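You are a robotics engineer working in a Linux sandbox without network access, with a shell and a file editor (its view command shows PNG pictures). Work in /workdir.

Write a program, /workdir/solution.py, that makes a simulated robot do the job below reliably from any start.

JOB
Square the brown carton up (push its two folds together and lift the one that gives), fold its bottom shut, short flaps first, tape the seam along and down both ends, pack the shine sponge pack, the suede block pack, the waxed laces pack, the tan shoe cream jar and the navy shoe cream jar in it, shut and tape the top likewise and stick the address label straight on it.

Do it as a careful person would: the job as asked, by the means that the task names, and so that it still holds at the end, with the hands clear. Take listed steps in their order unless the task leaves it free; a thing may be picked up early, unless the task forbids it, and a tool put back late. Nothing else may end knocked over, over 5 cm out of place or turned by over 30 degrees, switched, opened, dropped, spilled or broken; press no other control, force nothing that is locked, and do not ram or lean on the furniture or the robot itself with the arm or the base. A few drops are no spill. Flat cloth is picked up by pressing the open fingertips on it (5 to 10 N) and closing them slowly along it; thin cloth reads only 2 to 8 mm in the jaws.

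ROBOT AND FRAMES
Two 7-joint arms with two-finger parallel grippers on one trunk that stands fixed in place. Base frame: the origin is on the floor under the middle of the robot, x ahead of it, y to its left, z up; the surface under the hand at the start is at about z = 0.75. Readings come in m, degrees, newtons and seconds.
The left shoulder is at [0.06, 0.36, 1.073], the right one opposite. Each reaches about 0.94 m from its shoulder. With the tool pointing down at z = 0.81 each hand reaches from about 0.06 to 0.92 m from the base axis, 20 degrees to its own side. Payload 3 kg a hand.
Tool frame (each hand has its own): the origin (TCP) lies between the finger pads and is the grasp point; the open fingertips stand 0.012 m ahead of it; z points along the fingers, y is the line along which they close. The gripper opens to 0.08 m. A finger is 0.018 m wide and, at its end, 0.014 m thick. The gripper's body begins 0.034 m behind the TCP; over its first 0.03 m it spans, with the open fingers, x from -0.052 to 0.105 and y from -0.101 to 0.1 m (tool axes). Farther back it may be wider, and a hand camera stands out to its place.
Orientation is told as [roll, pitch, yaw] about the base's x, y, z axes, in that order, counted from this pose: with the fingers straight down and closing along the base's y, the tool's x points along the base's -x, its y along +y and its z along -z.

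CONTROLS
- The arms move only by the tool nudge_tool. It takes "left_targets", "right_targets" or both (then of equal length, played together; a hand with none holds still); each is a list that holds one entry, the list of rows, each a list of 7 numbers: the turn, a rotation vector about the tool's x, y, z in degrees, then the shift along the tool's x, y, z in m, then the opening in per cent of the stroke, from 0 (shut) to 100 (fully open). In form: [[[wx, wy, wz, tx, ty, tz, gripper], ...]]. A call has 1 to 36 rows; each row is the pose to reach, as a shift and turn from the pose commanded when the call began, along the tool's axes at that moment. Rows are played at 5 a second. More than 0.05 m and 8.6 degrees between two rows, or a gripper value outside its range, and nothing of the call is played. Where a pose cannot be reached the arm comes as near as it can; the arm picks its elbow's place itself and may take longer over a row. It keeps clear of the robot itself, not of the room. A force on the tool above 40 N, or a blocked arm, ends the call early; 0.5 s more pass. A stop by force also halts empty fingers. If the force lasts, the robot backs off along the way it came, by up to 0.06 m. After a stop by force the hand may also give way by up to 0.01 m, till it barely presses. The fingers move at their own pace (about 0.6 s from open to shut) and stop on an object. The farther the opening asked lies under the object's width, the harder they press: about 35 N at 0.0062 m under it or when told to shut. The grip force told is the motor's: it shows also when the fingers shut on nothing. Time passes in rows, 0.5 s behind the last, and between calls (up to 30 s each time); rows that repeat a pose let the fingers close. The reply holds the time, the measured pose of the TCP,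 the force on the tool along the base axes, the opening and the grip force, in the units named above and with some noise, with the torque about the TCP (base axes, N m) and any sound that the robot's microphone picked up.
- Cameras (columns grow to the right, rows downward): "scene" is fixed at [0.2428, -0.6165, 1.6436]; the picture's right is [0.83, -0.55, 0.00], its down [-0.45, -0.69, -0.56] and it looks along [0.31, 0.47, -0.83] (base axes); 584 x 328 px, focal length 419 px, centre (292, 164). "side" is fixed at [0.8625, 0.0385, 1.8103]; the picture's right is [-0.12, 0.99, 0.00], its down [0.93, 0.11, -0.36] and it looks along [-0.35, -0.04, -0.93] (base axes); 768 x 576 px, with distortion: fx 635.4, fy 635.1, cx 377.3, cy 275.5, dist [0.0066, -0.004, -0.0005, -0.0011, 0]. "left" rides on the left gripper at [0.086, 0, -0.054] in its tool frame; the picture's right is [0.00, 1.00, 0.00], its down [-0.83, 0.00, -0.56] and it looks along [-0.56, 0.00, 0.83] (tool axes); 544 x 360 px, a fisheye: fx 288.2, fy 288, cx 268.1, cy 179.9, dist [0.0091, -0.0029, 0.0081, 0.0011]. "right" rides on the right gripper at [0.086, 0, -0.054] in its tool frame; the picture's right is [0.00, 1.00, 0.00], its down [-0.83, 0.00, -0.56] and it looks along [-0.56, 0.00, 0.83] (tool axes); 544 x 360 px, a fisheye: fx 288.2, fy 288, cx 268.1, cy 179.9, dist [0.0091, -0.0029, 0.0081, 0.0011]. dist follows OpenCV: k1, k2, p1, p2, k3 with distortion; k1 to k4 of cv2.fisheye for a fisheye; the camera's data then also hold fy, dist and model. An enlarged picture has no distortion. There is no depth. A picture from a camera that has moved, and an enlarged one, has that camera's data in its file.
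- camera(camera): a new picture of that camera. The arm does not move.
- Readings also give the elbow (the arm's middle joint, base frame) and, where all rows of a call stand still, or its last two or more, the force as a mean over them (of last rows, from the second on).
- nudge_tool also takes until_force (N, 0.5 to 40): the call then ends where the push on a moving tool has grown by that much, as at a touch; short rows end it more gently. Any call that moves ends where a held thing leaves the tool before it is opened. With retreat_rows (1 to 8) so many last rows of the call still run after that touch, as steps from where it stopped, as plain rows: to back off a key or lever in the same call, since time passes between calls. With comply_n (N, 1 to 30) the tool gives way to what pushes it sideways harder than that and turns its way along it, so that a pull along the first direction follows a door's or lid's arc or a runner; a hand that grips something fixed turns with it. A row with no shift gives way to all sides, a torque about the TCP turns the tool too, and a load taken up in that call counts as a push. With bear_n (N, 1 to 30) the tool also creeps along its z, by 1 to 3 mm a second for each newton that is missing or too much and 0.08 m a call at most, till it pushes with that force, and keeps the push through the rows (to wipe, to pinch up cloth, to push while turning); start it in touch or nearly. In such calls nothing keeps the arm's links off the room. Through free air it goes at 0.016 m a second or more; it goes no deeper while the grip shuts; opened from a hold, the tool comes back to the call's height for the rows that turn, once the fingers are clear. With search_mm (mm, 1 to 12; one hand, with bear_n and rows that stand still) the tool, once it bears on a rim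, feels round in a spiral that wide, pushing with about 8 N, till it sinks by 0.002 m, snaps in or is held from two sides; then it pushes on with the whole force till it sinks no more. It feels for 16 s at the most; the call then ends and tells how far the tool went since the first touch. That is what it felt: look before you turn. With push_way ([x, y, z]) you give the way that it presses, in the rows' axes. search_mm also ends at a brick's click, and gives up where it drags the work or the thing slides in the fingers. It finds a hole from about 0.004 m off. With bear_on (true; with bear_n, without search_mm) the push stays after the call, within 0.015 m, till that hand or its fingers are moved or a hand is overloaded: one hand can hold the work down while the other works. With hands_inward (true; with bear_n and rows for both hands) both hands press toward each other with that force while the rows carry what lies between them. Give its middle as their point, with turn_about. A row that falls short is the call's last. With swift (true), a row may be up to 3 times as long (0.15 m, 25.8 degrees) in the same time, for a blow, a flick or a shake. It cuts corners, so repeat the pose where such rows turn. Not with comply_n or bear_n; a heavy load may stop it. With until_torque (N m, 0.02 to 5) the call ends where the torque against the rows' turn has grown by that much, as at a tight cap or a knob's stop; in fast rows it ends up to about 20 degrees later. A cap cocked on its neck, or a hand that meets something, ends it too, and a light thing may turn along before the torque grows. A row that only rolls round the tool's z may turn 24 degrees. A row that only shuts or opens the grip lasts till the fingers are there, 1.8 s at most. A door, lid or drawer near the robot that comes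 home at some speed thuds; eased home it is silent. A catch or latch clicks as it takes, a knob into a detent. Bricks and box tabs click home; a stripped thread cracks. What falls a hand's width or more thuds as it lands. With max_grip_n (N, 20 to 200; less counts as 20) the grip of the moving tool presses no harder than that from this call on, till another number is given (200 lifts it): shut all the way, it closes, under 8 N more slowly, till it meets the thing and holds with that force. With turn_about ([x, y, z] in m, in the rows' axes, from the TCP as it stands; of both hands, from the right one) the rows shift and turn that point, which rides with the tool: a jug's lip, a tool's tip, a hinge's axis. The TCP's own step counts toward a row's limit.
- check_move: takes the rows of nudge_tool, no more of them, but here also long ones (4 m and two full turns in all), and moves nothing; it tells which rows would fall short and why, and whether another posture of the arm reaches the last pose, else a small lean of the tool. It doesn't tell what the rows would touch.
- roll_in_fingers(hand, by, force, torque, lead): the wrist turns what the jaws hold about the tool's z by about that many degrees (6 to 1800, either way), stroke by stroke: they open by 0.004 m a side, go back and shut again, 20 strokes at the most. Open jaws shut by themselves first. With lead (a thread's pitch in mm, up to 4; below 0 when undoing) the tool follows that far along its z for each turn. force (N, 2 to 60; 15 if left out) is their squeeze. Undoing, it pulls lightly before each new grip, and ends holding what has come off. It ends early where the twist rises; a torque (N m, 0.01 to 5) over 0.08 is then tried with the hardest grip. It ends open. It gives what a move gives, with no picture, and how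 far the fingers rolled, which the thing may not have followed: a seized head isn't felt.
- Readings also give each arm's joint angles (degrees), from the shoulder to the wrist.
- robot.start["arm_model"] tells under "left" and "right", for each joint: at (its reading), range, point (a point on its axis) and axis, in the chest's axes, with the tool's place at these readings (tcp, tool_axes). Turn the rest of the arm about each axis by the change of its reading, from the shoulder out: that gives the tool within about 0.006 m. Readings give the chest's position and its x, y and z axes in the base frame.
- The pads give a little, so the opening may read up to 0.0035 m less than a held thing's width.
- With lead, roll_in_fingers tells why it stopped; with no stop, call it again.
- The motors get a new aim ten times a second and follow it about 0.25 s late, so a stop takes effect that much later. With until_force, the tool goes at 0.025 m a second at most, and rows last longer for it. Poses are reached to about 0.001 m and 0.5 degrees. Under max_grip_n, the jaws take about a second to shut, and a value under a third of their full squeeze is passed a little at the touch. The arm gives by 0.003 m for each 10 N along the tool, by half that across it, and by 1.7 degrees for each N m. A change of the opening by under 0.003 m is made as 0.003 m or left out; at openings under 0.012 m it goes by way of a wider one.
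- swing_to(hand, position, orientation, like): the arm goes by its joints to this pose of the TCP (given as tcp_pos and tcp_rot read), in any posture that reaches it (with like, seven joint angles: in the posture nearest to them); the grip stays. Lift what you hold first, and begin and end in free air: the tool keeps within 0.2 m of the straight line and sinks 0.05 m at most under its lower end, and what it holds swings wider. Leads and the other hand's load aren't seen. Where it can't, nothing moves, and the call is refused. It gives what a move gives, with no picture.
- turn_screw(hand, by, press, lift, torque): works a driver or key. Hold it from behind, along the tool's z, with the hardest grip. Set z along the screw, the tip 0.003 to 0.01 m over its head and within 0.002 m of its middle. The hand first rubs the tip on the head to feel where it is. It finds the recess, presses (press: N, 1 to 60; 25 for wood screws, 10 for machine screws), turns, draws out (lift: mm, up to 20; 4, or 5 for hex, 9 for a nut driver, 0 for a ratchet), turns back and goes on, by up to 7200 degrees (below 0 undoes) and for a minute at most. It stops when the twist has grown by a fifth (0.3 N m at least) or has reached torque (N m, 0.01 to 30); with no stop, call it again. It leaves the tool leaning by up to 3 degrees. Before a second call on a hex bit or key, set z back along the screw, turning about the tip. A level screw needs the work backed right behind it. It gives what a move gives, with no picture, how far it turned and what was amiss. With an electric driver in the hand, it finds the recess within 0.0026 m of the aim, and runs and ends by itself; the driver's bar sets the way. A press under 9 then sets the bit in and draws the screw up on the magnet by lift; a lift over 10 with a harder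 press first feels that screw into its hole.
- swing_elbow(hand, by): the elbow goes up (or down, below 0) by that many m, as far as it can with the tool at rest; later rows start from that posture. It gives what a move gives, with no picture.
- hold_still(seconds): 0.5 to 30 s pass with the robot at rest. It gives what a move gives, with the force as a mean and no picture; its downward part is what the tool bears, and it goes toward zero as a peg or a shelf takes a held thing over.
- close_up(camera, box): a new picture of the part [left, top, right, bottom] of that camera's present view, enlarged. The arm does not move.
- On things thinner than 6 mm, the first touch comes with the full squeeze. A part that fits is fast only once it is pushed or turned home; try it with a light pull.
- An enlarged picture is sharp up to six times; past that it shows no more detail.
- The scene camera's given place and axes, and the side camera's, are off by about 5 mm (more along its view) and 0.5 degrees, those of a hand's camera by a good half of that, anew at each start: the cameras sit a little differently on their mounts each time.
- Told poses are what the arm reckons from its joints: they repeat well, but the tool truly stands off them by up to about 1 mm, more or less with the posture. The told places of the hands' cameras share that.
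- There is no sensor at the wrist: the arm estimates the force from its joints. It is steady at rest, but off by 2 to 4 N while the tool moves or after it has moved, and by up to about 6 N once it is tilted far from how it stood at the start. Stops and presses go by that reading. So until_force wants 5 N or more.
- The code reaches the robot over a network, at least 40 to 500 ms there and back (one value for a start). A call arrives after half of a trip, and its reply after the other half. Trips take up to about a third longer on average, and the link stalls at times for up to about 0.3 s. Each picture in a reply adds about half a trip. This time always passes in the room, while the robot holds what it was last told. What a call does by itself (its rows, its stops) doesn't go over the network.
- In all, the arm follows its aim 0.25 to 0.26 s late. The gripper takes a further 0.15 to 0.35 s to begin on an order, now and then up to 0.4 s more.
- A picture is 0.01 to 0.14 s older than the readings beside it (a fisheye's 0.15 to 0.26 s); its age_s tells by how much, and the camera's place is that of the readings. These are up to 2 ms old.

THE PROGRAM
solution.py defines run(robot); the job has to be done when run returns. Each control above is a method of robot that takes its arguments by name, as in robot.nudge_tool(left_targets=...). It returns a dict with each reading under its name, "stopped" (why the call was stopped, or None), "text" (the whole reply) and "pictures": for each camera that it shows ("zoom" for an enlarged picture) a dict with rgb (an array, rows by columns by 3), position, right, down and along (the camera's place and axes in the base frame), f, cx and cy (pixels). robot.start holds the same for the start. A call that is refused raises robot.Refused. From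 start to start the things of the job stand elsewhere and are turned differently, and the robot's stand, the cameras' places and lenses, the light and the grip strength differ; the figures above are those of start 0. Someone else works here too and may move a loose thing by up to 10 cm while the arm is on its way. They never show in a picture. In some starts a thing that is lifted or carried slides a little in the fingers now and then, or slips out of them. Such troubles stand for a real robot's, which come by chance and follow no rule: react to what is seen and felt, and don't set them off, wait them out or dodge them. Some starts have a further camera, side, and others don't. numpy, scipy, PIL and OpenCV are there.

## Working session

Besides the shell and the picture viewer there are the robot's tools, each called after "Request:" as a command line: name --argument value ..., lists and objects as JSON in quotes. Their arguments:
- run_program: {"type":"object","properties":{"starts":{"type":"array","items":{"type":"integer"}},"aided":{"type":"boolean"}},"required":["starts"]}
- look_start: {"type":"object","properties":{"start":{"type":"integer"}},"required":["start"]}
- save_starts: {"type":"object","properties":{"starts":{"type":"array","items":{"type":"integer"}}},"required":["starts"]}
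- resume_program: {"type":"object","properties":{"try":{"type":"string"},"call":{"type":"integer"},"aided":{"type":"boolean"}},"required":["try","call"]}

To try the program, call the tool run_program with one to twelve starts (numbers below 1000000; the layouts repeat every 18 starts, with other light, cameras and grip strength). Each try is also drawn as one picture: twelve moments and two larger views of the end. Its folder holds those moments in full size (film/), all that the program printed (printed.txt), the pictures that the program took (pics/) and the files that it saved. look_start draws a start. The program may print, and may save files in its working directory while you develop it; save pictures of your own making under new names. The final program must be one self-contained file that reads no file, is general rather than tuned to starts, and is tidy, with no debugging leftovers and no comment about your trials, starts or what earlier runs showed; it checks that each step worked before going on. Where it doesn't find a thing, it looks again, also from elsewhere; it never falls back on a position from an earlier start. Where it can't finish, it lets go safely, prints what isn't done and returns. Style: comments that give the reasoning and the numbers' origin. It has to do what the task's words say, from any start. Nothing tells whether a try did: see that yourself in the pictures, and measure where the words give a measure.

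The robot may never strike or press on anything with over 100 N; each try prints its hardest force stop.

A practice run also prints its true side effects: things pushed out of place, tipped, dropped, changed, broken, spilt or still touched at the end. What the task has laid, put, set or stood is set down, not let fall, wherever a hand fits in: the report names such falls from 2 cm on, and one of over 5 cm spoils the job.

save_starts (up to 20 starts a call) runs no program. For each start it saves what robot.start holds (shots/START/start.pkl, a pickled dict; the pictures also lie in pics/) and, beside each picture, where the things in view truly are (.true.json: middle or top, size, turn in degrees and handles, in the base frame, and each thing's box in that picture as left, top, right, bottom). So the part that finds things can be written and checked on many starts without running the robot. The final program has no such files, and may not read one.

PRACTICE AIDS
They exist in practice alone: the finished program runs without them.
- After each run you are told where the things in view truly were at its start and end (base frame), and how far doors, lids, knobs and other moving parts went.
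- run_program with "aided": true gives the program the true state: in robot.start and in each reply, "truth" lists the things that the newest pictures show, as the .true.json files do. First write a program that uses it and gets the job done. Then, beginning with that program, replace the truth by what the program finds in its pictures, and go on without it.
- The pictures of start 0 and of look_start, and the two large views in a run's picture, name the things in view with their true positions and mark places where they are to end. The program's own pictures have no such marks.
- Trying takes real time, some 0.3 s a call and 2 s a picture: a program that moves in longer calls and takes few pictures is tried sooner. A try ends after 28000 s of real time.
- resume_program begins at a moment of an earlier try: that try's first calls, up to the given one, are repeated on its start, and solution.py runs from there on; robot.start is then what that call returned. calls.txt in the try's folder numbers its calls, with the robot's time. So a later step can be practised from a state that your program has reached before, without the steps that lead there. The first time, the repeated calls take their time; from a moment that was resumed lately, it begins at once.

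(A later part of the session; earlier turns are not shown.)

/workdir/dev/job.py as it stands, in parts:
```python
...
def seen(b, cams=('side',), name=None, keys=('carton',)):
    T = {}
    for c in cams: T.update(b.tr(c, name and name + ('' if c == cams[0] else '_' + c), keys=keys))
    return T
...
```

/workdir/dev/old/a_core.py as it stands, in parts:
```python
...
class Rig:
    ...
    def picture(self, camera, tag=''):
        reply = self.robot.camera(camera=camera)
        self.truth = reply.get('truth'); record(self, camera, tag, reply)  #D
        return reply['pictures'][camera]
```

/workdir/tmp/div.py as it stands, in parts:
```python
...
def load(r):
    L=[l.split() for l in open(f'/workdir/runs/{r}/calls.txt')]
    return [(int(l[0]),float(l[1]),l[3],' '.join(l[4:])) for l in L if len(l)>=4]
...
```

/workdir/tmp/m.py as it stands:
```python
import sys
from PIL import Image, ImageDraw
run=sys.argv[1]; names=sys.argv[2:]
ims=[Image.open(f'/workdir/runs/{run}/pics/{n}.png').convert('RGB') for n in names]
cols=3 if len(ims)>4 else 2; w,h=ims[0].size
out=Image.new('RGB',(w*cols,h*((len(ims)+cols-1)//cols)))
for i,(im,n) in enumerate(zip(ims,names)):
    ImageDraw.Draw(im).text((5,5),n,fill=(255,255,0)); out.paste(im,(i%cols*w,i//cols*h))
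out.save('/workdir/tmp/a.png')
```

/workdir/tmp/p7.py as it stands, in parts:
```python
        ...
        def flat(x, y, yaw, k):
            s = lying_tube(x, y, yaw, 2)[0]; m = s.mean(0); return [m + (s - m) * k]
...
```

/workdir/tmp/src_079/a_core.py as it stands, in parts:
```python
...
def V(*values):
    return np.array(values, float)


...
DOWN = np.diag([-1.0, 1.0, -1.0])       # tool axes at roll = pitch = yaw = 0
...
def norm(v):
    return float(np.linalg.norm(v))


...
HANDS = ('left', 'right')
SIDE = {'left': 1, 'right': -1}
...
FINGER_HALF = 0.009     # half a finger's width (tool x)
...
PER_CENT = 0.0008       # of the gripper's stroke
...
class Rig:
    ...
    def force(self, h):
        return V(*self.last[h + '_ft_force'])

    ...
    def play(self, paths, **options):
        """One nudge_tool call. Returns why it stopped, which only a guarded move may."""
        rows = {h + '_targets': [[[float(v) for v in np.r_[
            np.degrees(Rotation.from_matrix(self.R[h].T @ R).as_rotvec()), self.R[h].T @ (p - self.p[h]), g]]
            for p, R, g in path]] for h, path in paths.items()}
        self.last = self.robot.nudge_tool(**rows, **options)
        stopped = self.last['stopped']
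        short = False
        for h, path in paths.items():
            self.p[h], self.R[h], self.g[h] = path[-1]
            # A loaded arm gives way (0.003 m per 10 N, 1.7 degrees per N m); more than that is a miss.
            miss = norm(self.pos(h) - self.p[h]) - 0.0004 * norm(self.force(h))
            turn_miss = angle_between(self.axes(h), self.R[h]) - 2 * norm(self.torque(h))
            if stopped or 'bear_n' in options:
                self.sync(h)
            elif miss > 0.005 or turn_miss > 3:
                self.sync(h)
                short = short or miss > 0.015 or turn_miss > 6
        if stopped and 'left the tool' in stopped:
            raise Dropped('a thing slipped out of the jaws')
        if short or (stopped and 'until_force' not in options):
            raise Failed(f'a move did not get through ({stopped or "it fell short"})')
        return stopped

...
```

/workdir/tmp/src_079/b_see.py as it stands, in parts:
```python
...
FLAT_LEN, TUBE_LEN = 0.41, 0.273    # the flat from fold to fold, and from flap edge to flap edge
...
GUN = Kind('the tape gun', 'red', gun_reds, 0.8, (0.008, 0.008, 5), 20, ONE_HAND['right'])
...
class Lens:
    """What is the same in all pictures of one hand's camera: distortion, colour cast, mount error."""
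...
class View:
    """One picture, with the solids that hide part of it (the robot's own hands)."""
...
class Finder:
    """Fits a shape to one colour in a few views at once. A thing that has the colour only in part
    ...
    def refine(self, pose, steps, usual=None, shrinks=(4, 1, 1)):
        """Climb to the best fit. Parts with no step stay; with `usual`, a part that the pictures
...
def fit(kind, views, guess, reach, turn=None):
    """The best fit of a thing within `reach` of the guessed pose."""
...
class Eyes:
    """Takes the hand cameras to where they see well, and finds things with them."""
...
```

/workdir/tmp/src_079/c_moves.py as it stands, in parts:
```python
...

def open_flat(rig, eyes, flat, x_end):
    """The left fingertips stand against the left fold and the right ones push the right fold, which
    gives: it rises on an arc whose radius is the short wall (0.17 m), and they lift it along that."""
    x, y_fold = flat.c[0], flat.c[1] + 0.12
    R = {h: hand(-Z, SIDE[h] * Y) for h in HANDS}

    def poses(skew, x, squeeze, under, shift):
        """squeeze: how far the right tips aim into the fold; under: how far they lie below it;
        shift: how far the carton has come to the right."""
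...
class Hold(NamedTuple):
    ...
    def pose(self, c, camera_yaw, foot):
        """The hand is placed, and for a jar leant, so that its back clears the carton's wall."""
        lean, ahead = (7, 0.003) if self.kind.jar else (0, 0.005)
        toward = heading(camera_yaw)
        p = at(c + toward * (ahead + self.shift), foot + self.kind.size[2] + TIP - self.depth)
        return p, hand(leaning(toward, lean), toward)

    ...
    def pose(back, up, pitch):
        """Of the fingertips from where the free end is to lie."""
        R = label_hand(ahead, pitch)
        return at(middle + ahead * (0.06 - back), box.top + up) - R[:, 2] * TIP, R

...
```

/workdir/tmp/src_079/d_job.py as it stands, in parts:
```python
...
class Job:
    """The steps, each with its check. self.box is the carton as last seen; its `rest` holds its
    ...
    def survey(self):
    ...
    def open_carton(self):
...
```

```bash
cd /workdir; awk '{print $1,$2,$4}' runs/070_start157/calls.txt | sed -n 1,60p | tr '\n' ';'; echo; echo; awk '{print $1,$2,$4}' runs/070_start157/calls.txt | sed -n 296,335p | tr '\n' ';'; echo; echo; awk '{print $1,$2,$4}' runs/070_start153/calls.txt | sed -n 350,440p | tr '\n' ';'; echo; ls runs/070_start157/pics | grep png | tr '\n' ' ' | cut -c1-600; echo; ls runs/070_start153/pics | grep png | tail -32 | tr '\n' ' '
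```

```text
1 4.5 swing_to;2 5.8 swing_to;3 10.0 swing_to;4 11.8 swing_to;5 14.4 swing_to;6 15.0 camera;7 15.7 camera;8 19.0 swing_to;9 19.6 camera;10 21.8 swing_to;11 22.4 camera;12 25.0 swing_to;13 25.5 camera;14 28.6 swing_to;15 29.1 camera;16 35.9 swing_to;17 39.2 swing_to;18 39.7 camera;19 41.9 swing_to;20 42.5 camera;21 45.0 swing_to;22 45.5 camera;23 48.6 swing_to;24 49.1 camera;25 55.6 swing_to;26 57.4 swing_to;27 59.3 swing_to;28 59.9 camera;29 60.5 camera;30 63.2 swing_to;31 65.2 swing_to;32 67.0 nudge_tool;33 67.6 camera;34 68.3 camera;35 69.8 nudge_tool;36 72.3 nudge_tool;37 75.3 nudge_tool;38 76.7 nudge_tool;39 79.5 swing_to;40 82.1 swing_to;41 82.6 camera;42 83.3 camera;43 85.7 swing_to;44 87.8 swing_to;45 89.4 nudge_tool;46 90.0 camera;47 90.6 camera;48 92.5 nudge_tool;49 94.3 nudge_tool;50 98.0 nudge_tool;51 101.6 nudge_tool;52 103.4 swing_to;53 105.3 swing_to;54 105.8 camera;55 106.5 camera;56 108.7 swing_to;57 110.6 swing_to;58 112.2 nudge_tool;59 112.8 camera;60 113.4 camera;

296 672.7 nudge_tool;297 674.1 nudge_tool;298 675.7 nudge_tool;299 676.3 camera;300 680.9 swing_to;301 681.5 camera;302 684.5 swing_to;303 686.2 nudge_tool;304 686.8 camera;305 689.9 nudge_tool;306 692.4 nudge_tool;307 693.9 nudge_tool;308 695.7 nudge_tool;309 698.7 nudge_tool;310 700.5 swing_to;311 702.8 swing_to;312 703.4 camera;313 704.0 camera;314 706.3 swing_to;315 709.4 swing_to;316 709.9 camera;317 712.8 swing_to;318 713.3 camera;319 716.5 swing_to;320 717.1 camera;321 721.7 swing_to;322 723.4 nudge_tool;323 723.9 camera;324 727.0 nudge_tool;325 729.7 nudge_tool;326 731.2 nudge_tool;327 736.4 nudge_tool;328 737.0 camera;329 739.4 nudge_tool;330 742.6 nudge_tool;331 744.4 nudge_tool;332 745.9 nudge_tool;333 747.6 nudge_tool;334 748.1 camera;335 751.9 swing_to;

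350 779.8 nudge_tool;351 780.3 camera;352 783.9 nudge_tool;353 785.9 nudge_tool;354 786.4 camera;355 788.1 nudge_tool;356 794.9 nudge_tool;357 795.5 camera;358 798.4 swing_to;359 799.8 nudge_tool;360 800.4 camera;361 802.9 nudge_tool;362 805.3 nudge_tool;363 806.5 swing_elbow;364 808.4 nudge_tool;365 811.2 nudge_tool;366 815.1 nudge_tool;367 818.3 nudge_tool;368 819.6 swing_elbow;369 823.6 nudge_tool;370 824.7 swing_elbow;371 826.1 nudge_tool;372 829.9 nudge_tool;373 832.1 nudge_tool;374 838.8 nudge_tool;375 843.1 nudge_tool;376 845.3 nudge_tool;377 848.3 nudge_tool;378 851.5 nudge_tool;379 853.1 nudge_tool;380 856.5 swing_to;381 858.8 nudge_tool;382 859.8 swing_elbow;383 866.1 nudge_tool;384 867.1 swing_elbow;385 869.9 nudge_tool;386 873.1 nudge_tool;387 875.7 nudge_tool;388 879.4 swing_to;389 881.2 swing_to;390 881.8 camera;391 882.4 camera;392 885.7 swing_to;393 886.2 camera;394 888.9 swing_to;395 892.2 swing_to;396 892.8 camera;397 895.3 swing_to;398 895.8 camera;399 897.3 nudge_tool;400 899.6 swing_to;401 902.1 swing_to;402 902.6 camera;403 903.2 camera;404 906.3 swing_to;405 908.0 swing_to;406 908.5 camera;407 911.1 swing_to;408 911.6 camera;409 914.9 swing_to;410 915.4 camera;411 916.9 nudge_tool;412 919.9 swing_to;413 922.4 swing_to;414 922.9 camera;415 923.5 camera;416 926.5 swing_to;417 929.0 swing_to;418 929.5 camera;419 932.8 swing_to;420 933.3 camera;421 934.8 nudge_tool;422 937.2 swing_to;423 939.1 swing_to;424 939.6 camera;425 940.2 camera;426 942.5 swing_to;427 944.3 swing_to;428 944.8 camera;429 947.4 swing_to;430 947.9 camera;431 951.1 swing_to;432 951.6 camera;433 953.7 nudge_tool;434 955.0 nudge_tool;435 956.4 nudge_tool;436 958.4 nudge_tool;437 961.4 nudge_tool;438 963.7 nudge_tool;439 964.2 camera;440 967.4 swing_to;
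000_left.png 000_right.png 000_scene.png 000_side.png 009_left.png 010_right.png 013_left.png 015_left.png 018_left.png 020_left.png 024_right.png 027_right.png 029_right.png 032_right.png 037_left.png 038_right.png 043_left.png 044_right.png 054_left.png 055_right.png 060_left.png 061_right.png 070_left.png 071_right.png 076_left.png 077_right.png 098_left.png 099_right.png 102_right.png 115_left.png 116_right.png 121_left.png 122_right.png 134_left.png 135_right.png 139_left.png 140_right.png 151_left.png 152_right.png 156_left.png 157_right.png 166_left.png 167_right.png 170_right.png 174_r

394_left.png 395_right.png 399_right.png 402_right.png 405_right.png 408_right.png 411_left.png 443_left.png 444_right.png 446_right.png 449_right.png 451_right.png 455_left.png 456_right.png 460_right.png 462_right.png 464_right.png 468_left.png 469_right.png 472_right.png 474_right.png 478_left.png 479_right.png 482_right.png 484_right.png 486_right.png 494_right.png 497_right.png 504_left.png 505_right.png 521_left.png 522_right.png 
```

```bash
cd /workdir; python3 tmp/m.py 070_start157 054_left 060_left 061_right 070_left 076_left 077_right; for p in 060_left 076_left 061_right 077_right; do python3 -c "
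import json; print('$p', json.load(open('runs/070_start157/pics/$p.json'))['position'])"; done
```

```text
060_left [0.5733, 0.2241, 0.8679]
076_left [0.5739, 0.2261, 0.8681]
061_right [0.574, -0.3889, 0.8737]
077_right [0.5743, -0.3876, 0.8742]
```

View /workdir/tmp/a.png

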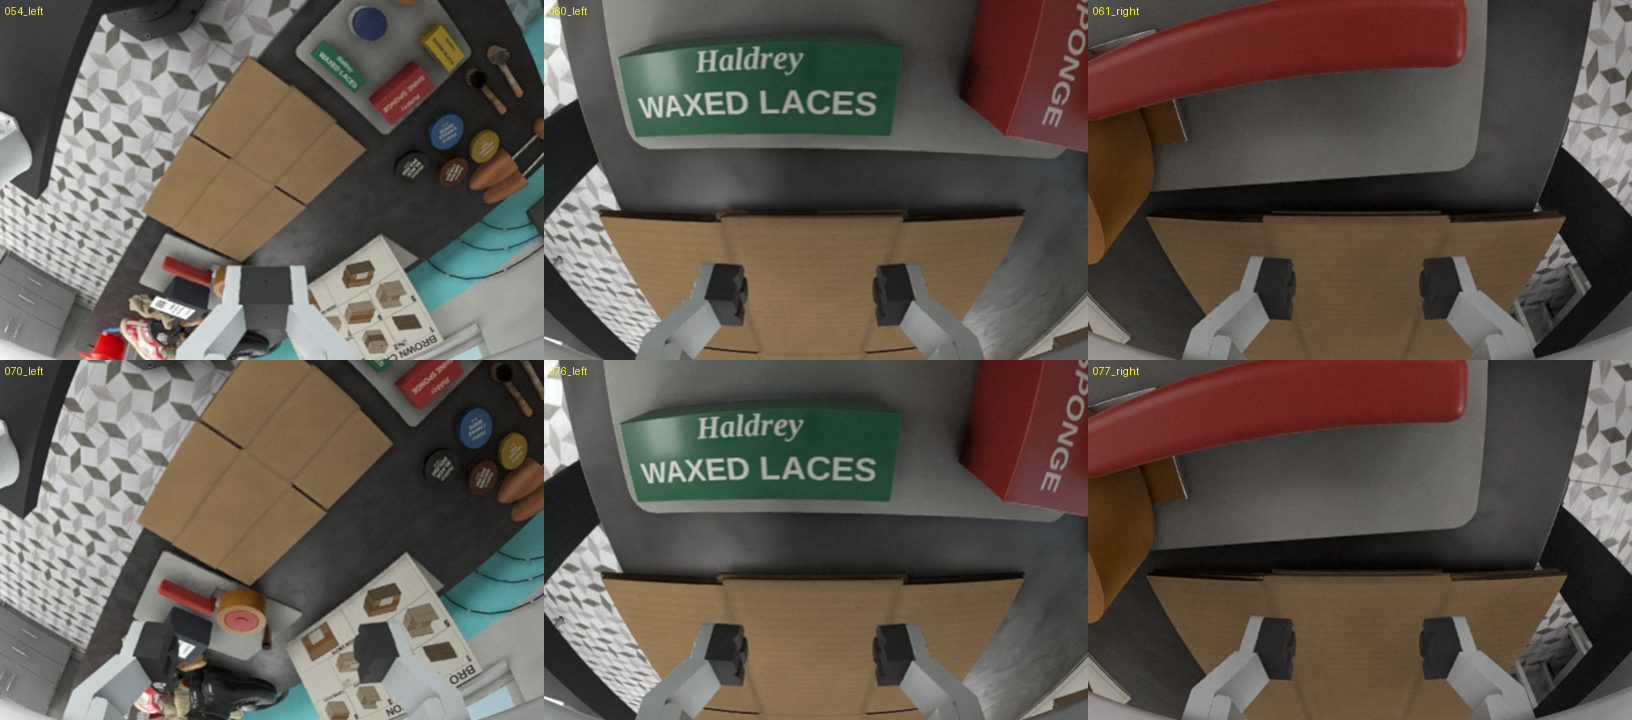

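```bash
cd /workdir; cat dev/mkstate.py; ls dev; nproc
```

```text
"""mkstate.py RUN STEP CALL : a resume state for a run of the final build, from its survey pictures (the carton is looked for anew)."""
import sys, glob, json, pickle, os
from PIL import Image
RUN, step, call = sys.argv[1], int(sys.argv[2]), int(sys.argv[3])
for f in ('a_core', 'b_see', 'c_moves', 'd_job'): exec(compile(open(f'/workdir/src/{f}.py').read(), f, 'exec'))
time.sleep = lambda s: None
class Fake:
    class Refused(Exception): pass
    def __init__(s):
        s.start = {}
        for h in HANDS: s.start.update({h + '_tcp_pos': [0.5, 0.2 * SIDE[h], 1.07], h + '_tcp_rot': [0, 0, 0], h + '_grip_width': 0.08})
        s.now = dict(s.start, stopped=None)
        s.pics = {h: [f for f in sorted(glob.glob(f'/workdir/runs/{RUN}/pics/*_{h}.png')) if '/000_' not in f] for h in HANDS}
    def swing_to(s, hand, position, orientation, like):
        s.now = dict(s.now, **{hand + '_tcp_pos': position, hand + '_tcp_rot': orientation}); return s.now
    def camera(s, camera):
        f = s.pics[camera].pop(0); P = json.load(open(f[:-3] + 'json')); P['rgb'] = np.array(Image.open(f).convert('RGB'))
        return dict(s.now, pictures={camera: P})
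job = Job(Fake()); job.survey()
KINDS = dict(LYING=LYING, UPTURNED=UPTURNED, UPRIGHT=UPRIGHT, GUN=GUN, LABEL_FED=LABEL_FED, LABEL_LAID=LABEL_LAID, **{f'G{i}': k for i, k in enumerate(GOODS)}, **BOARDS)
def _pack(v):
    if isinstance(v, Seen): return ('seen', next(n for n, k in KINDS.items() if k is v.kind), v.pose)
    if isinstance(v, list): return [_pack(x) for x in v]
    if isinstance(v, dict): return {k: _pack(x) for k, x in v.items()}
    return v
J = {k: _pack(v) for k, v in vars(job).items() if k not in ('rig', 'eyes', 'faults')}
work, fill = job.work_place[:2], job.fill_place[:2]
J['box'] = {4: ('UPTURNED', [*work, 50, 90, 0, 0, 0, 0]), 5: ('UPTURNED', [*work, 50, 90, 52, 52, 88, 88]), 6: ('UPTURNED', [*work, 50, 90, 90, 90, 90, 90]),
            7: ('UPRIGHT', [*fill, 0, 90, 0, 0, 0, 0]), 8: ('UPRIGHT', [*fill, 0, 90, -45, 0, 0, 0]), 9: ('UPRIGHT', [*work, 50, 90, 52, 52, 88, 88]), 10: ('UPRIGHT', [*work, 50, 90, 90, 90, 90, 90])}[step]
J['box'] = ('seen', J['box'][0], V(*J['box'][1]))
pickle.dump(dict(n=call, job=J, rig=None, lenses={h: (l.mount, l.cast) for h, l in job.eyes.lenses.items()}), open(f'/workdir/runs/{RUN}/state{step}.pkl', 'wb'))
print({k: v.round(3).tolist() for k, v in vars(job).items() if isinstance(v, np.ndarray)}, job.gun.pose.round(3), [round(g.quality, 2) for g in job.goods])
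ak.py
b.sh
base.py
cam.py
dry.py
dry2.py
e1.py
e10.py
e11.py
e12.py
e13.py
e14.py
e15.py
e16.py
e17.py
e18.py
e19.py
e2.py
e20.py
e21.py
e22.py
e23.py
e24.py
e25.py
e26.py
e27.py
e28.py
e3.py
e4.py
e5.py
e6.py
e7.py
e8.py
e9.py
gun.py
job.py
kin.py
last.sh
logs.sh
mkstate.py
mont.py
old
see.py
sweep.py
t_truth.py
tail.py
views.py
2
```

```bash
cd /workdir; cat > tmp/replay_flat.py <<'EOF'
import sys, glob, json, pickle, os
os.environ['OMP_NUM_THREADS']='1'
from PIL import Image
for f in ('a_core', 'b_see', 'c_moves', 'd_job'): exec(compile(open(f'/workdir/src/{f}.py').read(), f, 'exec'))
cv2.setNumThreads(1)
time.sleep = lambda s: None
class Fake:
    class Refused(Exception): pass
    def __init__(s, RUN):
        s.start = {}
        for h in HANDS: s.start.update({h + '_tcp_pos': [0.5, 0.2 * SIDE[h], 1.07], h + '_tcp_rot': [0, 0, 0], h + '_grip_width': 0.08, h+'_ft_force':[0,0,0], h+'_torque':[0,0,0]})
        s.now = dict(s.start, stopped=None)
        s.pics = {h: [f for f in sorted(glob.glob(f'/workdir/runs/{RUN}/pics/*_{h}.png')) if '/000_' not in f] for h in HANDS}
    def swing_to(s, hand, position, orientation, like):
        s.now = dict(s.now, **{hand + '_tcp_pos': position, hand + '_tcp_rot': orientation}); return s.now
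    def nudge_tool(s, **k):
        for h in HANDS:
            if h+'_targets' in k:
                r=V(*k[h+'_targets'][0][-1]); R=Rotation.from_euler('xyz', s.now[h+'_tcp_rot'], degrees=True).as_matrix()@DOWN
                p=V(*s.now[h+'_tcp_pos'])+R@r[3:6]; R=R@Rotation.from_rotvec(np.radians(r[:3])).as_matrix()
                s.now=dict(s.now, **{h+'_tcp_pos':p.tolist(), h+'_tcp_rot':Rotation.from_matrix(R@DOWN.T).as_euler('xyz',degrees=True).tolist(), h+'_grip_width':r[6]*PER_CENT})
        return s.now
    def camera(s, camera):
        f = s.pics[camera].pop(0); P = json.load(open(f[:-3] + 'json')); P['rgb'] = np.array(Image.open(f).convert('RGB')); P['file']=f
        return dict(s.now, pictures={camera: P})
class Stop(BaseException): pass
for RUN in sys.argv[1:]:
    job = Job(Fake(RUN)); job.survey()
    real=Eyes.confirm
    def conf(self, seen, *hands, **k):
        now=real(self, seen, *hands, **k)
        if sys._getframe(1).f_code.co_name=='open_flat':
            views=now.finder.views
            each=[Finder([v],'card',seen.kind.shape).refine(now.pose,(0,0.004,0,0)) for v in views]
            print(RUN, 'seen',seen.pose.round(4), 'now-seen',((now.pose-seen.pose)*V(1000,1000,1,1)).round(1), 'dy L/R', [round((e[1]-seen.pose[1])*1000,1) for e in each], 'mount', {h:(l.mount[3:]*1000).round(1).tolist() for h,l in self.lenses.items()}, flush=True)
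            pickle.dump(dict(seen=seen.pose, now=now.pose, files=[v.picture['file'] for v in views], far=[v.picture['file'] for v in seen.finder.views], lenses={h:(l.mount,l.cast) for h,l in self.lenses.items()}), open(f'/workdir/runs/{RUN}/flat.pkl','wb'))
            raise Stop
        return now
    Eyes.confirm=conf
    try: job.open_carton()
    except Stop: pass
    except Exception as e: print(RUN,'ERR',repr(e))
    Eyes.confirm=real
EOF
cd runs; (timeout 560 python3 ../tmp/replay_flat.py $(ls -d 070_* | tac) > ../tmp/f1.txt 2>&1 &  timeout 560 python3 ../tmp/replay_flat.py $(ls -d 079_*) > ../tmp/f2.txt 2>&1; wait); cat ../tmp/f1.txt ../tmp/f2.txt | sed 's/np.float64//g'
```

```text
070_start157 seen [ 0.5738  0.0027 -0.0473  1.4393] now-seen [ 3.   1.4 -0.4  0. ] dy L/R [(-0.7), (2.4)] mount {'left': [0.7, -2.5, 4.0], 'right': [-1.7, 2.1, -1.6]}
070_start156 seen [ 0.6276 -0.0016  0.3918  1.142 ] now-seen [ 1.1  2.9 -0.9  0. ] dy L/R [(0.7), (5.8)] mount {'left': [0.6, 0.2, -1.4], 'right': [-1.6, 5.9, -2.8]}
070_start155 seen [0.616  0.1048 0.2506 1.6552] now-seen [ 1.3 -0.3 -1.   0. ] dy L/R [(-2.8), (1.8)] mount {'left': [-0.1, 2.0, -3.1], 'right': [0.1, 2.4, -2.0]}
070_start154 seen [0.4815 0.0367 0.6409 0.9408] now-seen [ 1.9  1.6 -1.   0. ] dy L/R [(-0.4), (3.4)] mount {'left': [1.3, 0.1, -1.7], 'right': [1.8, -1.6, -3.4]}
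070_start153 seen [ 0.5577  0.0506 -0.5961  0.8526] now-seen [ 1.5  1.7 -0.1  0. ] dy L/R [(-1.6), (4.2)] mount {'left': [2.3, 1.0, -2.6], 'right': [-2.3, -0.3, 1.8]}
070_start152 seen [0.525  0.0082 0.2763 1.0639] now-seen [ 2.9  1.7 -0.6  0. ] dy L/R [(-1.1), (3.9)] mount {'left': [1.1, -1.2, -3.6], 'right': [-2.8, 1.4, -4.0]}
070_start151 seen [ 0.5946 -0.0127  0.2083  2.9513] now-seen [ 1.6 -1.1 -0.1  0. ] dy L/R [(-1.1), (-1.9)] mount {'left': [0.2, 0.2, 3.7], 'right': [-1.9, 3.6, -3.1]}
070_start150 seen [0.5496 0.0558 0.168  1.8007] now-seen [-2.1  2.9  0.4  0. ] dy L/R [(1.6), (4.3)] mount {'left': [4.1, 0.9, -0.5], 'right': [1.9, 0.5, -2.0]}
070_start149 seen [0.4492 0.1072 0.3865 1.7852] now-seen [ 0.3  1.2 -0.2  0. ] dy L/R [(-1.4), (3.9)] mount {'left': [1.1, 1.0, 1.6], 'right': [1.2, 1.7, 1.4]}
070_start148 seen [0.439  0.0672 0.5348 1.8069] now-seen [-0.6  1.2  0.2  0. ] dy L/R [(-1.5), (5.4)] mount {'left': [0.6, -2.5, 2.5], 'right': [-1.3, 2.8, -1.3]}
070_start147 seen [0.5337 0.0381 0.105  1.1777] now-seen [ 2.6  0.4 -0.9  0. ] dy L/R [(-0.5), (1.9)] mount {'left': [-1.7, -2.8, 5.0], 'right': [-2.6, 2.0, -1.8]}
070_start146 seen [ 0.6003  0.1002 -0.1803  1.4138] now-seen [ 3.6  0.5 -0.6  0. ] dy L/R [(-1.1), (1.2)] mount {'left': [0.5, -3.4, 2.5], 'right': [-0.5, -1.0, -3.6]}
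079_start158 seen [ 0.6274 -0.0023  0.5926  1.2736] now-seen [ 1.4  2.6 -0.8  0. ] dy L/R [(1.9), (4.6)] mount {'left': [-2.0, -2.3, 0.1], 'right': [1.4, 3.5, -7.7]}
079_start159 seen [0.5299 0.0045 0.1851 1.1794] now-seen [ 4.1  2.7 -1.1  0. ] dy L/R [(0.6), (5.0)] mount {'left': [-3.0, -1.1, 1.0], 'right': [0.3, -1.4, 2.1]}
079_start160 seen [ 0.6663 -0.055  -0.175   1.2474] now-seen [ 4.   2.  -1.2  0. ] dy L/R [(-0.0), (3.3)] mount {'left': [-0.2, -1.0, 3.7], 'right': [-2.5, 2.4, 0.1]}
079_start161 seen [ 5.4290e-01 -4.7000e-03 -2.0000e-04  2.5187e+00] now-seen [ 2.2 -0.5 -0.4  0. ] dy L/R [(-2.0), (0.0)] mount {'left': [0.7, 0.3, -2.1], 'right': [2.1, -0.2, 0.4]}
079_start162 seen [0.4599 0.0498 0.3249 1.7735] now-seen [-0.3  0.2  0.2  0. ] dy L/R [(-2.6), (3.7)] mount {'left': [1.9, 3.0, -2.6], 'right': [-2.3, 1.8, -1.1]}
079_start163 seen [ 0.5409 -0.0511  0.3105  1.1206] now-seen [ 2.4  0.7 -0.6  0. ] dy L/R [(-2.0), (3.3)] mount {'left': [-0.4, 2.5, 2.1], 'right': [-2.4, 1.8, 2.3]}
079_start164 seen [ 0.6005  0.0998 -0.1266  1.8614] now-seen [ 1.3  0.9 -0.6  0. ] dy L/R [(-1.9), (2.3)] mount {'left': [1.3, 1.1, -1.1], 'right': [2.0, 2.9, -5.9]}
079_start165 seen [ 0.5338  0.0379 -0.1325  1.1957] now-seen [-0.   1.1 -0.2  0. ] dy L/R [(-2.0), (5.2)] mount {'left': [-0.7, 0.1, 0.4], 'right': [-1.8, -0.1, -1.3]}
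079_start166 seen [0.4388 0.0668 0.6912 1.101 ] now-seen [ 0.2 -0.2  0.2  0. ] dy L/R [(-3.8), (4.6)] mount {'left': [2.4, -0.9, -4.2], 'right': [-2.0, 3.1, -2.7]}
079_start167 seen [0.4465 0.1046 0.6705 1.1506] now-seen [ 1.9  2.7 -0.2  0. ] dy L/R [(-0.7), (4.7)] mount {'left': [-0.8, 0.9, -0.2], 'right': [0.2, 3.1, 0.9]}
079_start168 seen [0.5478 0.0572 0.0946 1.7367] now-seen [ 0.6  3.1 -0.   0. ] dy L/R [(1.2), (5.1)] mount {'left': [-0.0, 1.4, 7.7], 'right': [-1.6, 3.9, -4.1]}
079_start169 seen [ 0.5961 -0.0125  0.0773  2.5186] now-seen [ 2.6 -0.1 -0.2  0. ] dy L/R [(1.2), (-0.8)] mount {'left': [0.2, 3.3, 0.3], 'right': [-2.4, 0.9, -1.8]}
```

```bash
cd /workdir; grep -n -i -B1 -A6 "gun" dev/dry2.py | head -120
```

```text
10-    gb = V(*L['centre']) + 0.0752 * heading(gyaw) + 0.0719 * heading(gyaw + 90)
11:    W = {'flat': np.r_[(c + heading(yaw + 90) * 0.085)[:2], yaw, 2], 'the tape gun': np.r_[handle[:2], gyaw], 'the board with the tools': np.r_[gb[:2], gyaw, 1], 'the board with the order': np.r_[O['centre'][:2], ns['wrap'](O['yaw'] + 90, 90), 1]}
12-    stray = os.environ.get('STRAY'); init0 = ns['Job'].__init__; pb = ns['Job'].put_back
13-    def init1(self, robot): init0(self, robot); W['job'] = self
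14-    def put_back(self, t): pb(self, t); W['back'] = 1; tags.append((r.n, 'put_back'))
15-    ns['Job'].__init__, ns['Job'].put_back = init1, put_back; ns['lies_in'] = lambda *a: tags[-1][1] == 'pack' and tags[-1][0] == r.n - 1
16-    class F:
17-        def __init__(s, views=(), *a): s.views = list(views)
--
36-        return Seen(kind, F(views), p)
37:    ns['Eyes'].view = view; ns['fit'] = fit; ns['Eyes'].confirm = lambda self, seen, *h, **k: seen; ns['Finder'] = lambda *a: F(); ns['tape_shows'] = lambda b, v, ends: bool(ends); ns['gun_slip'] = lambda *a: (0, float(os.environ.get('TIP', 0)))
38-    held = {}
39-    def holds(self, h, width): held[h] = width; return True
40-    ns['Rig'].holds = holds; ns['Rig'].width = lambda self, h: self.last[h + '_grip_width'] or held.get(h, 0)
41-    def tagged(name, ignore=()):
42-        f = ns[name]
43-        def g(*a, **k):
--
46-            out = f(*a, **k); tags.append((r.n, name)); r.ignore = keep; W.pop('flat', None)
47:            if name == 'shift_gun':
48:                d = a[2].u * a[3]; W['the tape gun'] = W['the tape gun'] + d
49:                for n in ('gun', 'handle'): c_, h_, y_ = r.O[n]; r.O[n] = (c_ + d, h_, y_)
50-            return out
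51-        ns[name] = g
52-    for n in 'slide_flat open_flat stand_up carry_open fold_short fold_long splay_near_flap carry_shut turn_over pack lay_label press_label'.split(): tagged(n)
53:    tagged('shift_gun', ('gun', 'handle')); tagged('tape', ('gun', 'handle')); tagged('take_label', ('feeder',))
54-    faults = []; init = Exception.__init__
55-    def failed(self, *a): init(self, *a); faults.append(f'{tags[-1:]} {a[0]}')
56-    ns['Failed'].__init__ = failed
57-    ns['run'](r); tags.append((r.n, 'end'))
58-    return f'{s:2d} t={r.t:.0f} n={r.n} y={W["job"].work_place[1]:.3f} {r.report(tags)} {faults[:3] or ""}'
59-if __name__ == '__main__':
```

```bash
cd /workdir; grep -n -i "gun\|handle\|roll" dev/dry.py | cut -c1-330 | head; python3 - <<'EOF'
import json,glob
for f in glob.glob('/workdir/shots/13/pics/*scene*.true.json')+glob.glob('/workdir/shots/13/pics/*right*.true.json'):
    T=json.load(open(f)); T=T if isinstance(T,list) else T.get('things',T)
    for t in T:
        if 'gun' in str(t.get('name')): print(json.dumps(t)[:700])
EOF
```

```text
49:    O = {'feeder': (H + .045 * f - .14 * e + up(.796), (.06, .06, .0385), a), 'gun': (H + .16 * f + .018 * e + up(.788), (.085, .062, .029), a), 'handle': (H + up(.78), (.06, .016, .02), a),
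```

```bash
cd /workdir; cat > tmp/gap_roll.py <<'EOF'
import sys, glob, json, pickle, os
os.environ['OMP_NUM_THREADS']='1'
from PIL import Image
for f in ('a_core', 'b_see', 'c_moves', 'd_job'): exec(compile(open(f'/workdir/src/{f}.py').read(), f, 'exec'))
cv2.setNumThreads(1)
def load(f):
    P = json.load(open(f[:-3] + 'json')); P['rgb'] = np.array(Image.open(f).convert('RGB')); return P
for RUN in sys.argv[1:]:
    D=pickle.load(open(f'/workdir/runs/{RUN}/flat.pkl','rb'))
    fs=[f for f in sorted(glob.glob(f'/workdir/runs/{RUN}/pics/*_right.png')) if '/000_' not in f][1:5]
    P=[load(f) for f in fs]; lens=Lens(P[0]); lens.mount,lens.cast=D['lenses']['right']
    views=[View(p,lens,[]) for p in P]
    s=D['seen']; gun=fit(GUN,views,V(s[0]+0.0,s[1]-0.4,0),0.13)
    tcp=V(s[0],s[1]+0.12-FLAT_LEN-FINGER_HALF-0.006,0)
    hub=gun.c+gun.w*0.13+gun.u*0.027
    d=hub-tcp
    corner=V(0.101,np.clip(d[1],-0.032,0.032),0)
    print(RUN, int(RUN[-3:])%18, 'gun',gun.pose.round(4), round(gun.quality,2),'hub-tcp',d[:2].round(4),'hub to body corner',round(norm(d-corner),4), 'handle-tcp', (gun.c-tcp)[:2].round(3),flush=True)
EOF
cd runs; (timeout 560 python3 ../tmp/gap_roll.py $(ls -d 070_* ) > ../tmp/f1.txt 2>&1 &  timeout 560 python3 ../tmp/gap_roll.py $(ls -d 079_*) > ../tmp/f2.txt 2>&1; wait); cat ../tmp/f1.txt ../tmp/f2.txt
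```

```text
070_start146 2 gun [ 0.6435 -0.2664 -1.1112] 0.78 hub-tcp [ 0.1737 -0.0371] hub to body corner 0.0729 handle-tcp [ 0.043 -0.062]
070_start147 3 gun [ 0.5704 -0.3375  0.2354] 0.79 hub-tcp [ 0.1665 -0.0431] hub to body corner 0.0665 handle-tcp [ 0.037 -0.071]
070_start148 4 gun [ 0.4708 -0.3372  5.6643] 0.79 hub-tcp [ 0.1585 -0.0597] hub to body corner 0.0638 handle-tcp [ 0.032 -0.099]
070_start149 5 gun [ 0.4845 -0.2592  1.535 ] 0.77 hub-tcp [ 0.1645 -0.0309] hub to body corner 0.0635 handle-tcp [ 0.035 -0.061]
070_start150 6 gun [ 0.5932 -0.3217 -1.042 ] 0.77 hub-tcp [ 0.1741 -0.0479] hub to body corner 0.0748 handle-tcp [ 0.044 -0.073]
070_start151 7 gun [ 0.6334 -0.393   1.5387] 0.79 hub-tcp [ 0.168  -0.0448] hub to body corner 0.0682 handle-tcp [ 0.039 -0.075]
070_start152 8 gun [ 0.5608 -0.3718 -0.6056] 0.79 hub-tcp [ 0.1661 -0.0494] hub to body corner 0.0674 handle-tcp [ 0.036 -0.075]
070_start153 9 gun [ 0.5955 -0.3147 -1.9217] 0.79 hub-tcp [ 0.1686 -0.0376] hub to body corner 0.0679 handle-tcp [ 0.038 -0.06 ]
070_start154 10 gun [ 0.5193 -0.3374 -0.0873] 0.79 hub-tcp [ 0.1678 -0.0424] hub to body corner 0.0676 handle-tcp [ 0.038 -0.069]
070_start155 11 gun [ 0.6551 -0.2659 -1.23  ] 0.78 hub-tcp [ 0.1696 -0.0414] hub to body corner 0.0693 handle-tcp [ 0.039 -0.066]
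070_start156 12 gun [ 0.6642 -0.3677 -1.3152] 0.78 hub-tcp [ 0.1672 -0.037 ] hub to body corner 0.0664 handle-tcp [ 0.037 -0.061]
070_start157 13 gun [ 0.6051 -0.3795  4.7313] 0.79 hub-tcp [ 0.1586 -0.0396] hub to body corner 0.0581 handle-tcp [ 0.031 -0.077]
079_start158 14 gun [ 0.665  -0.3675 -0.5865] 0.78 hub-tcp [ 0.1679 -0.0346] hub to body corner 0.0669 handle-tcp [ 0.038 -0.06 ]
079_start159 15 gun [ 0.5686 -0.3666 -1.6576] 0.79 hub-tcp [ 0.1694 -0.0428] hub to body corner 0.0692 handle-tcp [ 0.039 -0.066]
079_start160 16 gun [ 0.709  -0.4232 -2.3093] 0.78 hub-tcp [ 0.1737 -0.0414] hub to body corner 0.0733 handle-tcp [ 0.043 -0.063]
079_start161 17 gun [ 0.5807 -0.3799  0.4097] 0.78 hub-tcp [ 0.1676 -0.0423] hub to body corner 0.0674 handle-tcp [ 0.038 -0.07 ]
079_start162 0 gun [ 0.4937 -0.3268  3.6909] 0.78 hub-tcp [ 0.1618 -0.0364] hub to body corner 0.061 handle-tcp [ 0.034 -0.072]
079_start163 1 gun [ 0.5775 -0.4441 -0.3952] 0.79 hub-tcp [ 0.1668 -0.0619] hub to body corner 0.0723 handle-tcp [ 0.037 -0.088]
079_start164 2 gun [ 0.645  -0.2658 -1.3129] 0.75 hub-tcp [ 0.1751 -0.0366] hub to body corner 0.0742 handle-tcp [ 0.045 -0.061]
079_start165 3 gun [ 0.5701 -0.3364  0.0997] 0.79 hub-tcp [ 0.1662 -0.042 ] hub to body corner 0.066 handle-tcp [ 0.036 -0.069]
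079_start166 4 gun [ 0.4725 -0.3376  5.9153] 0.78 hub-tcp [ 0.1601 -0.0591] hub to body corner 0.0651 handle-tcp [ 0.034 -0.099]
079_start167 5 gun [ 0.4837 -0.2608  1.3844] 0.77 hub-tcp [ 0.1666 -0.0302] hub to body corner 0.0656 handle-tcp [ 0.037 -0.06 ]
079_start168 6 gun [ 0.5921 -0.3225 -1.2115] 0.78 hub-tcp [ 0.1748 -0.0504] hub to body corner 0.076 handle-tcp [ 0.044 -0.075]
079_start169 7 gun [ 0.6328 -0.3923  1.6307] 0.78 hub-tcp [ 0.1658 -0.0441] hub to body corner 0.066 handle-tcp [ 0.037 -0.075]
```

```bash
cd /workdir; python3 tmp/m.py 070_start153 449_right 451_right 460_right 462_right 464_right 472_right 474_right 484_right 486_right
```

```text
(no output)
```

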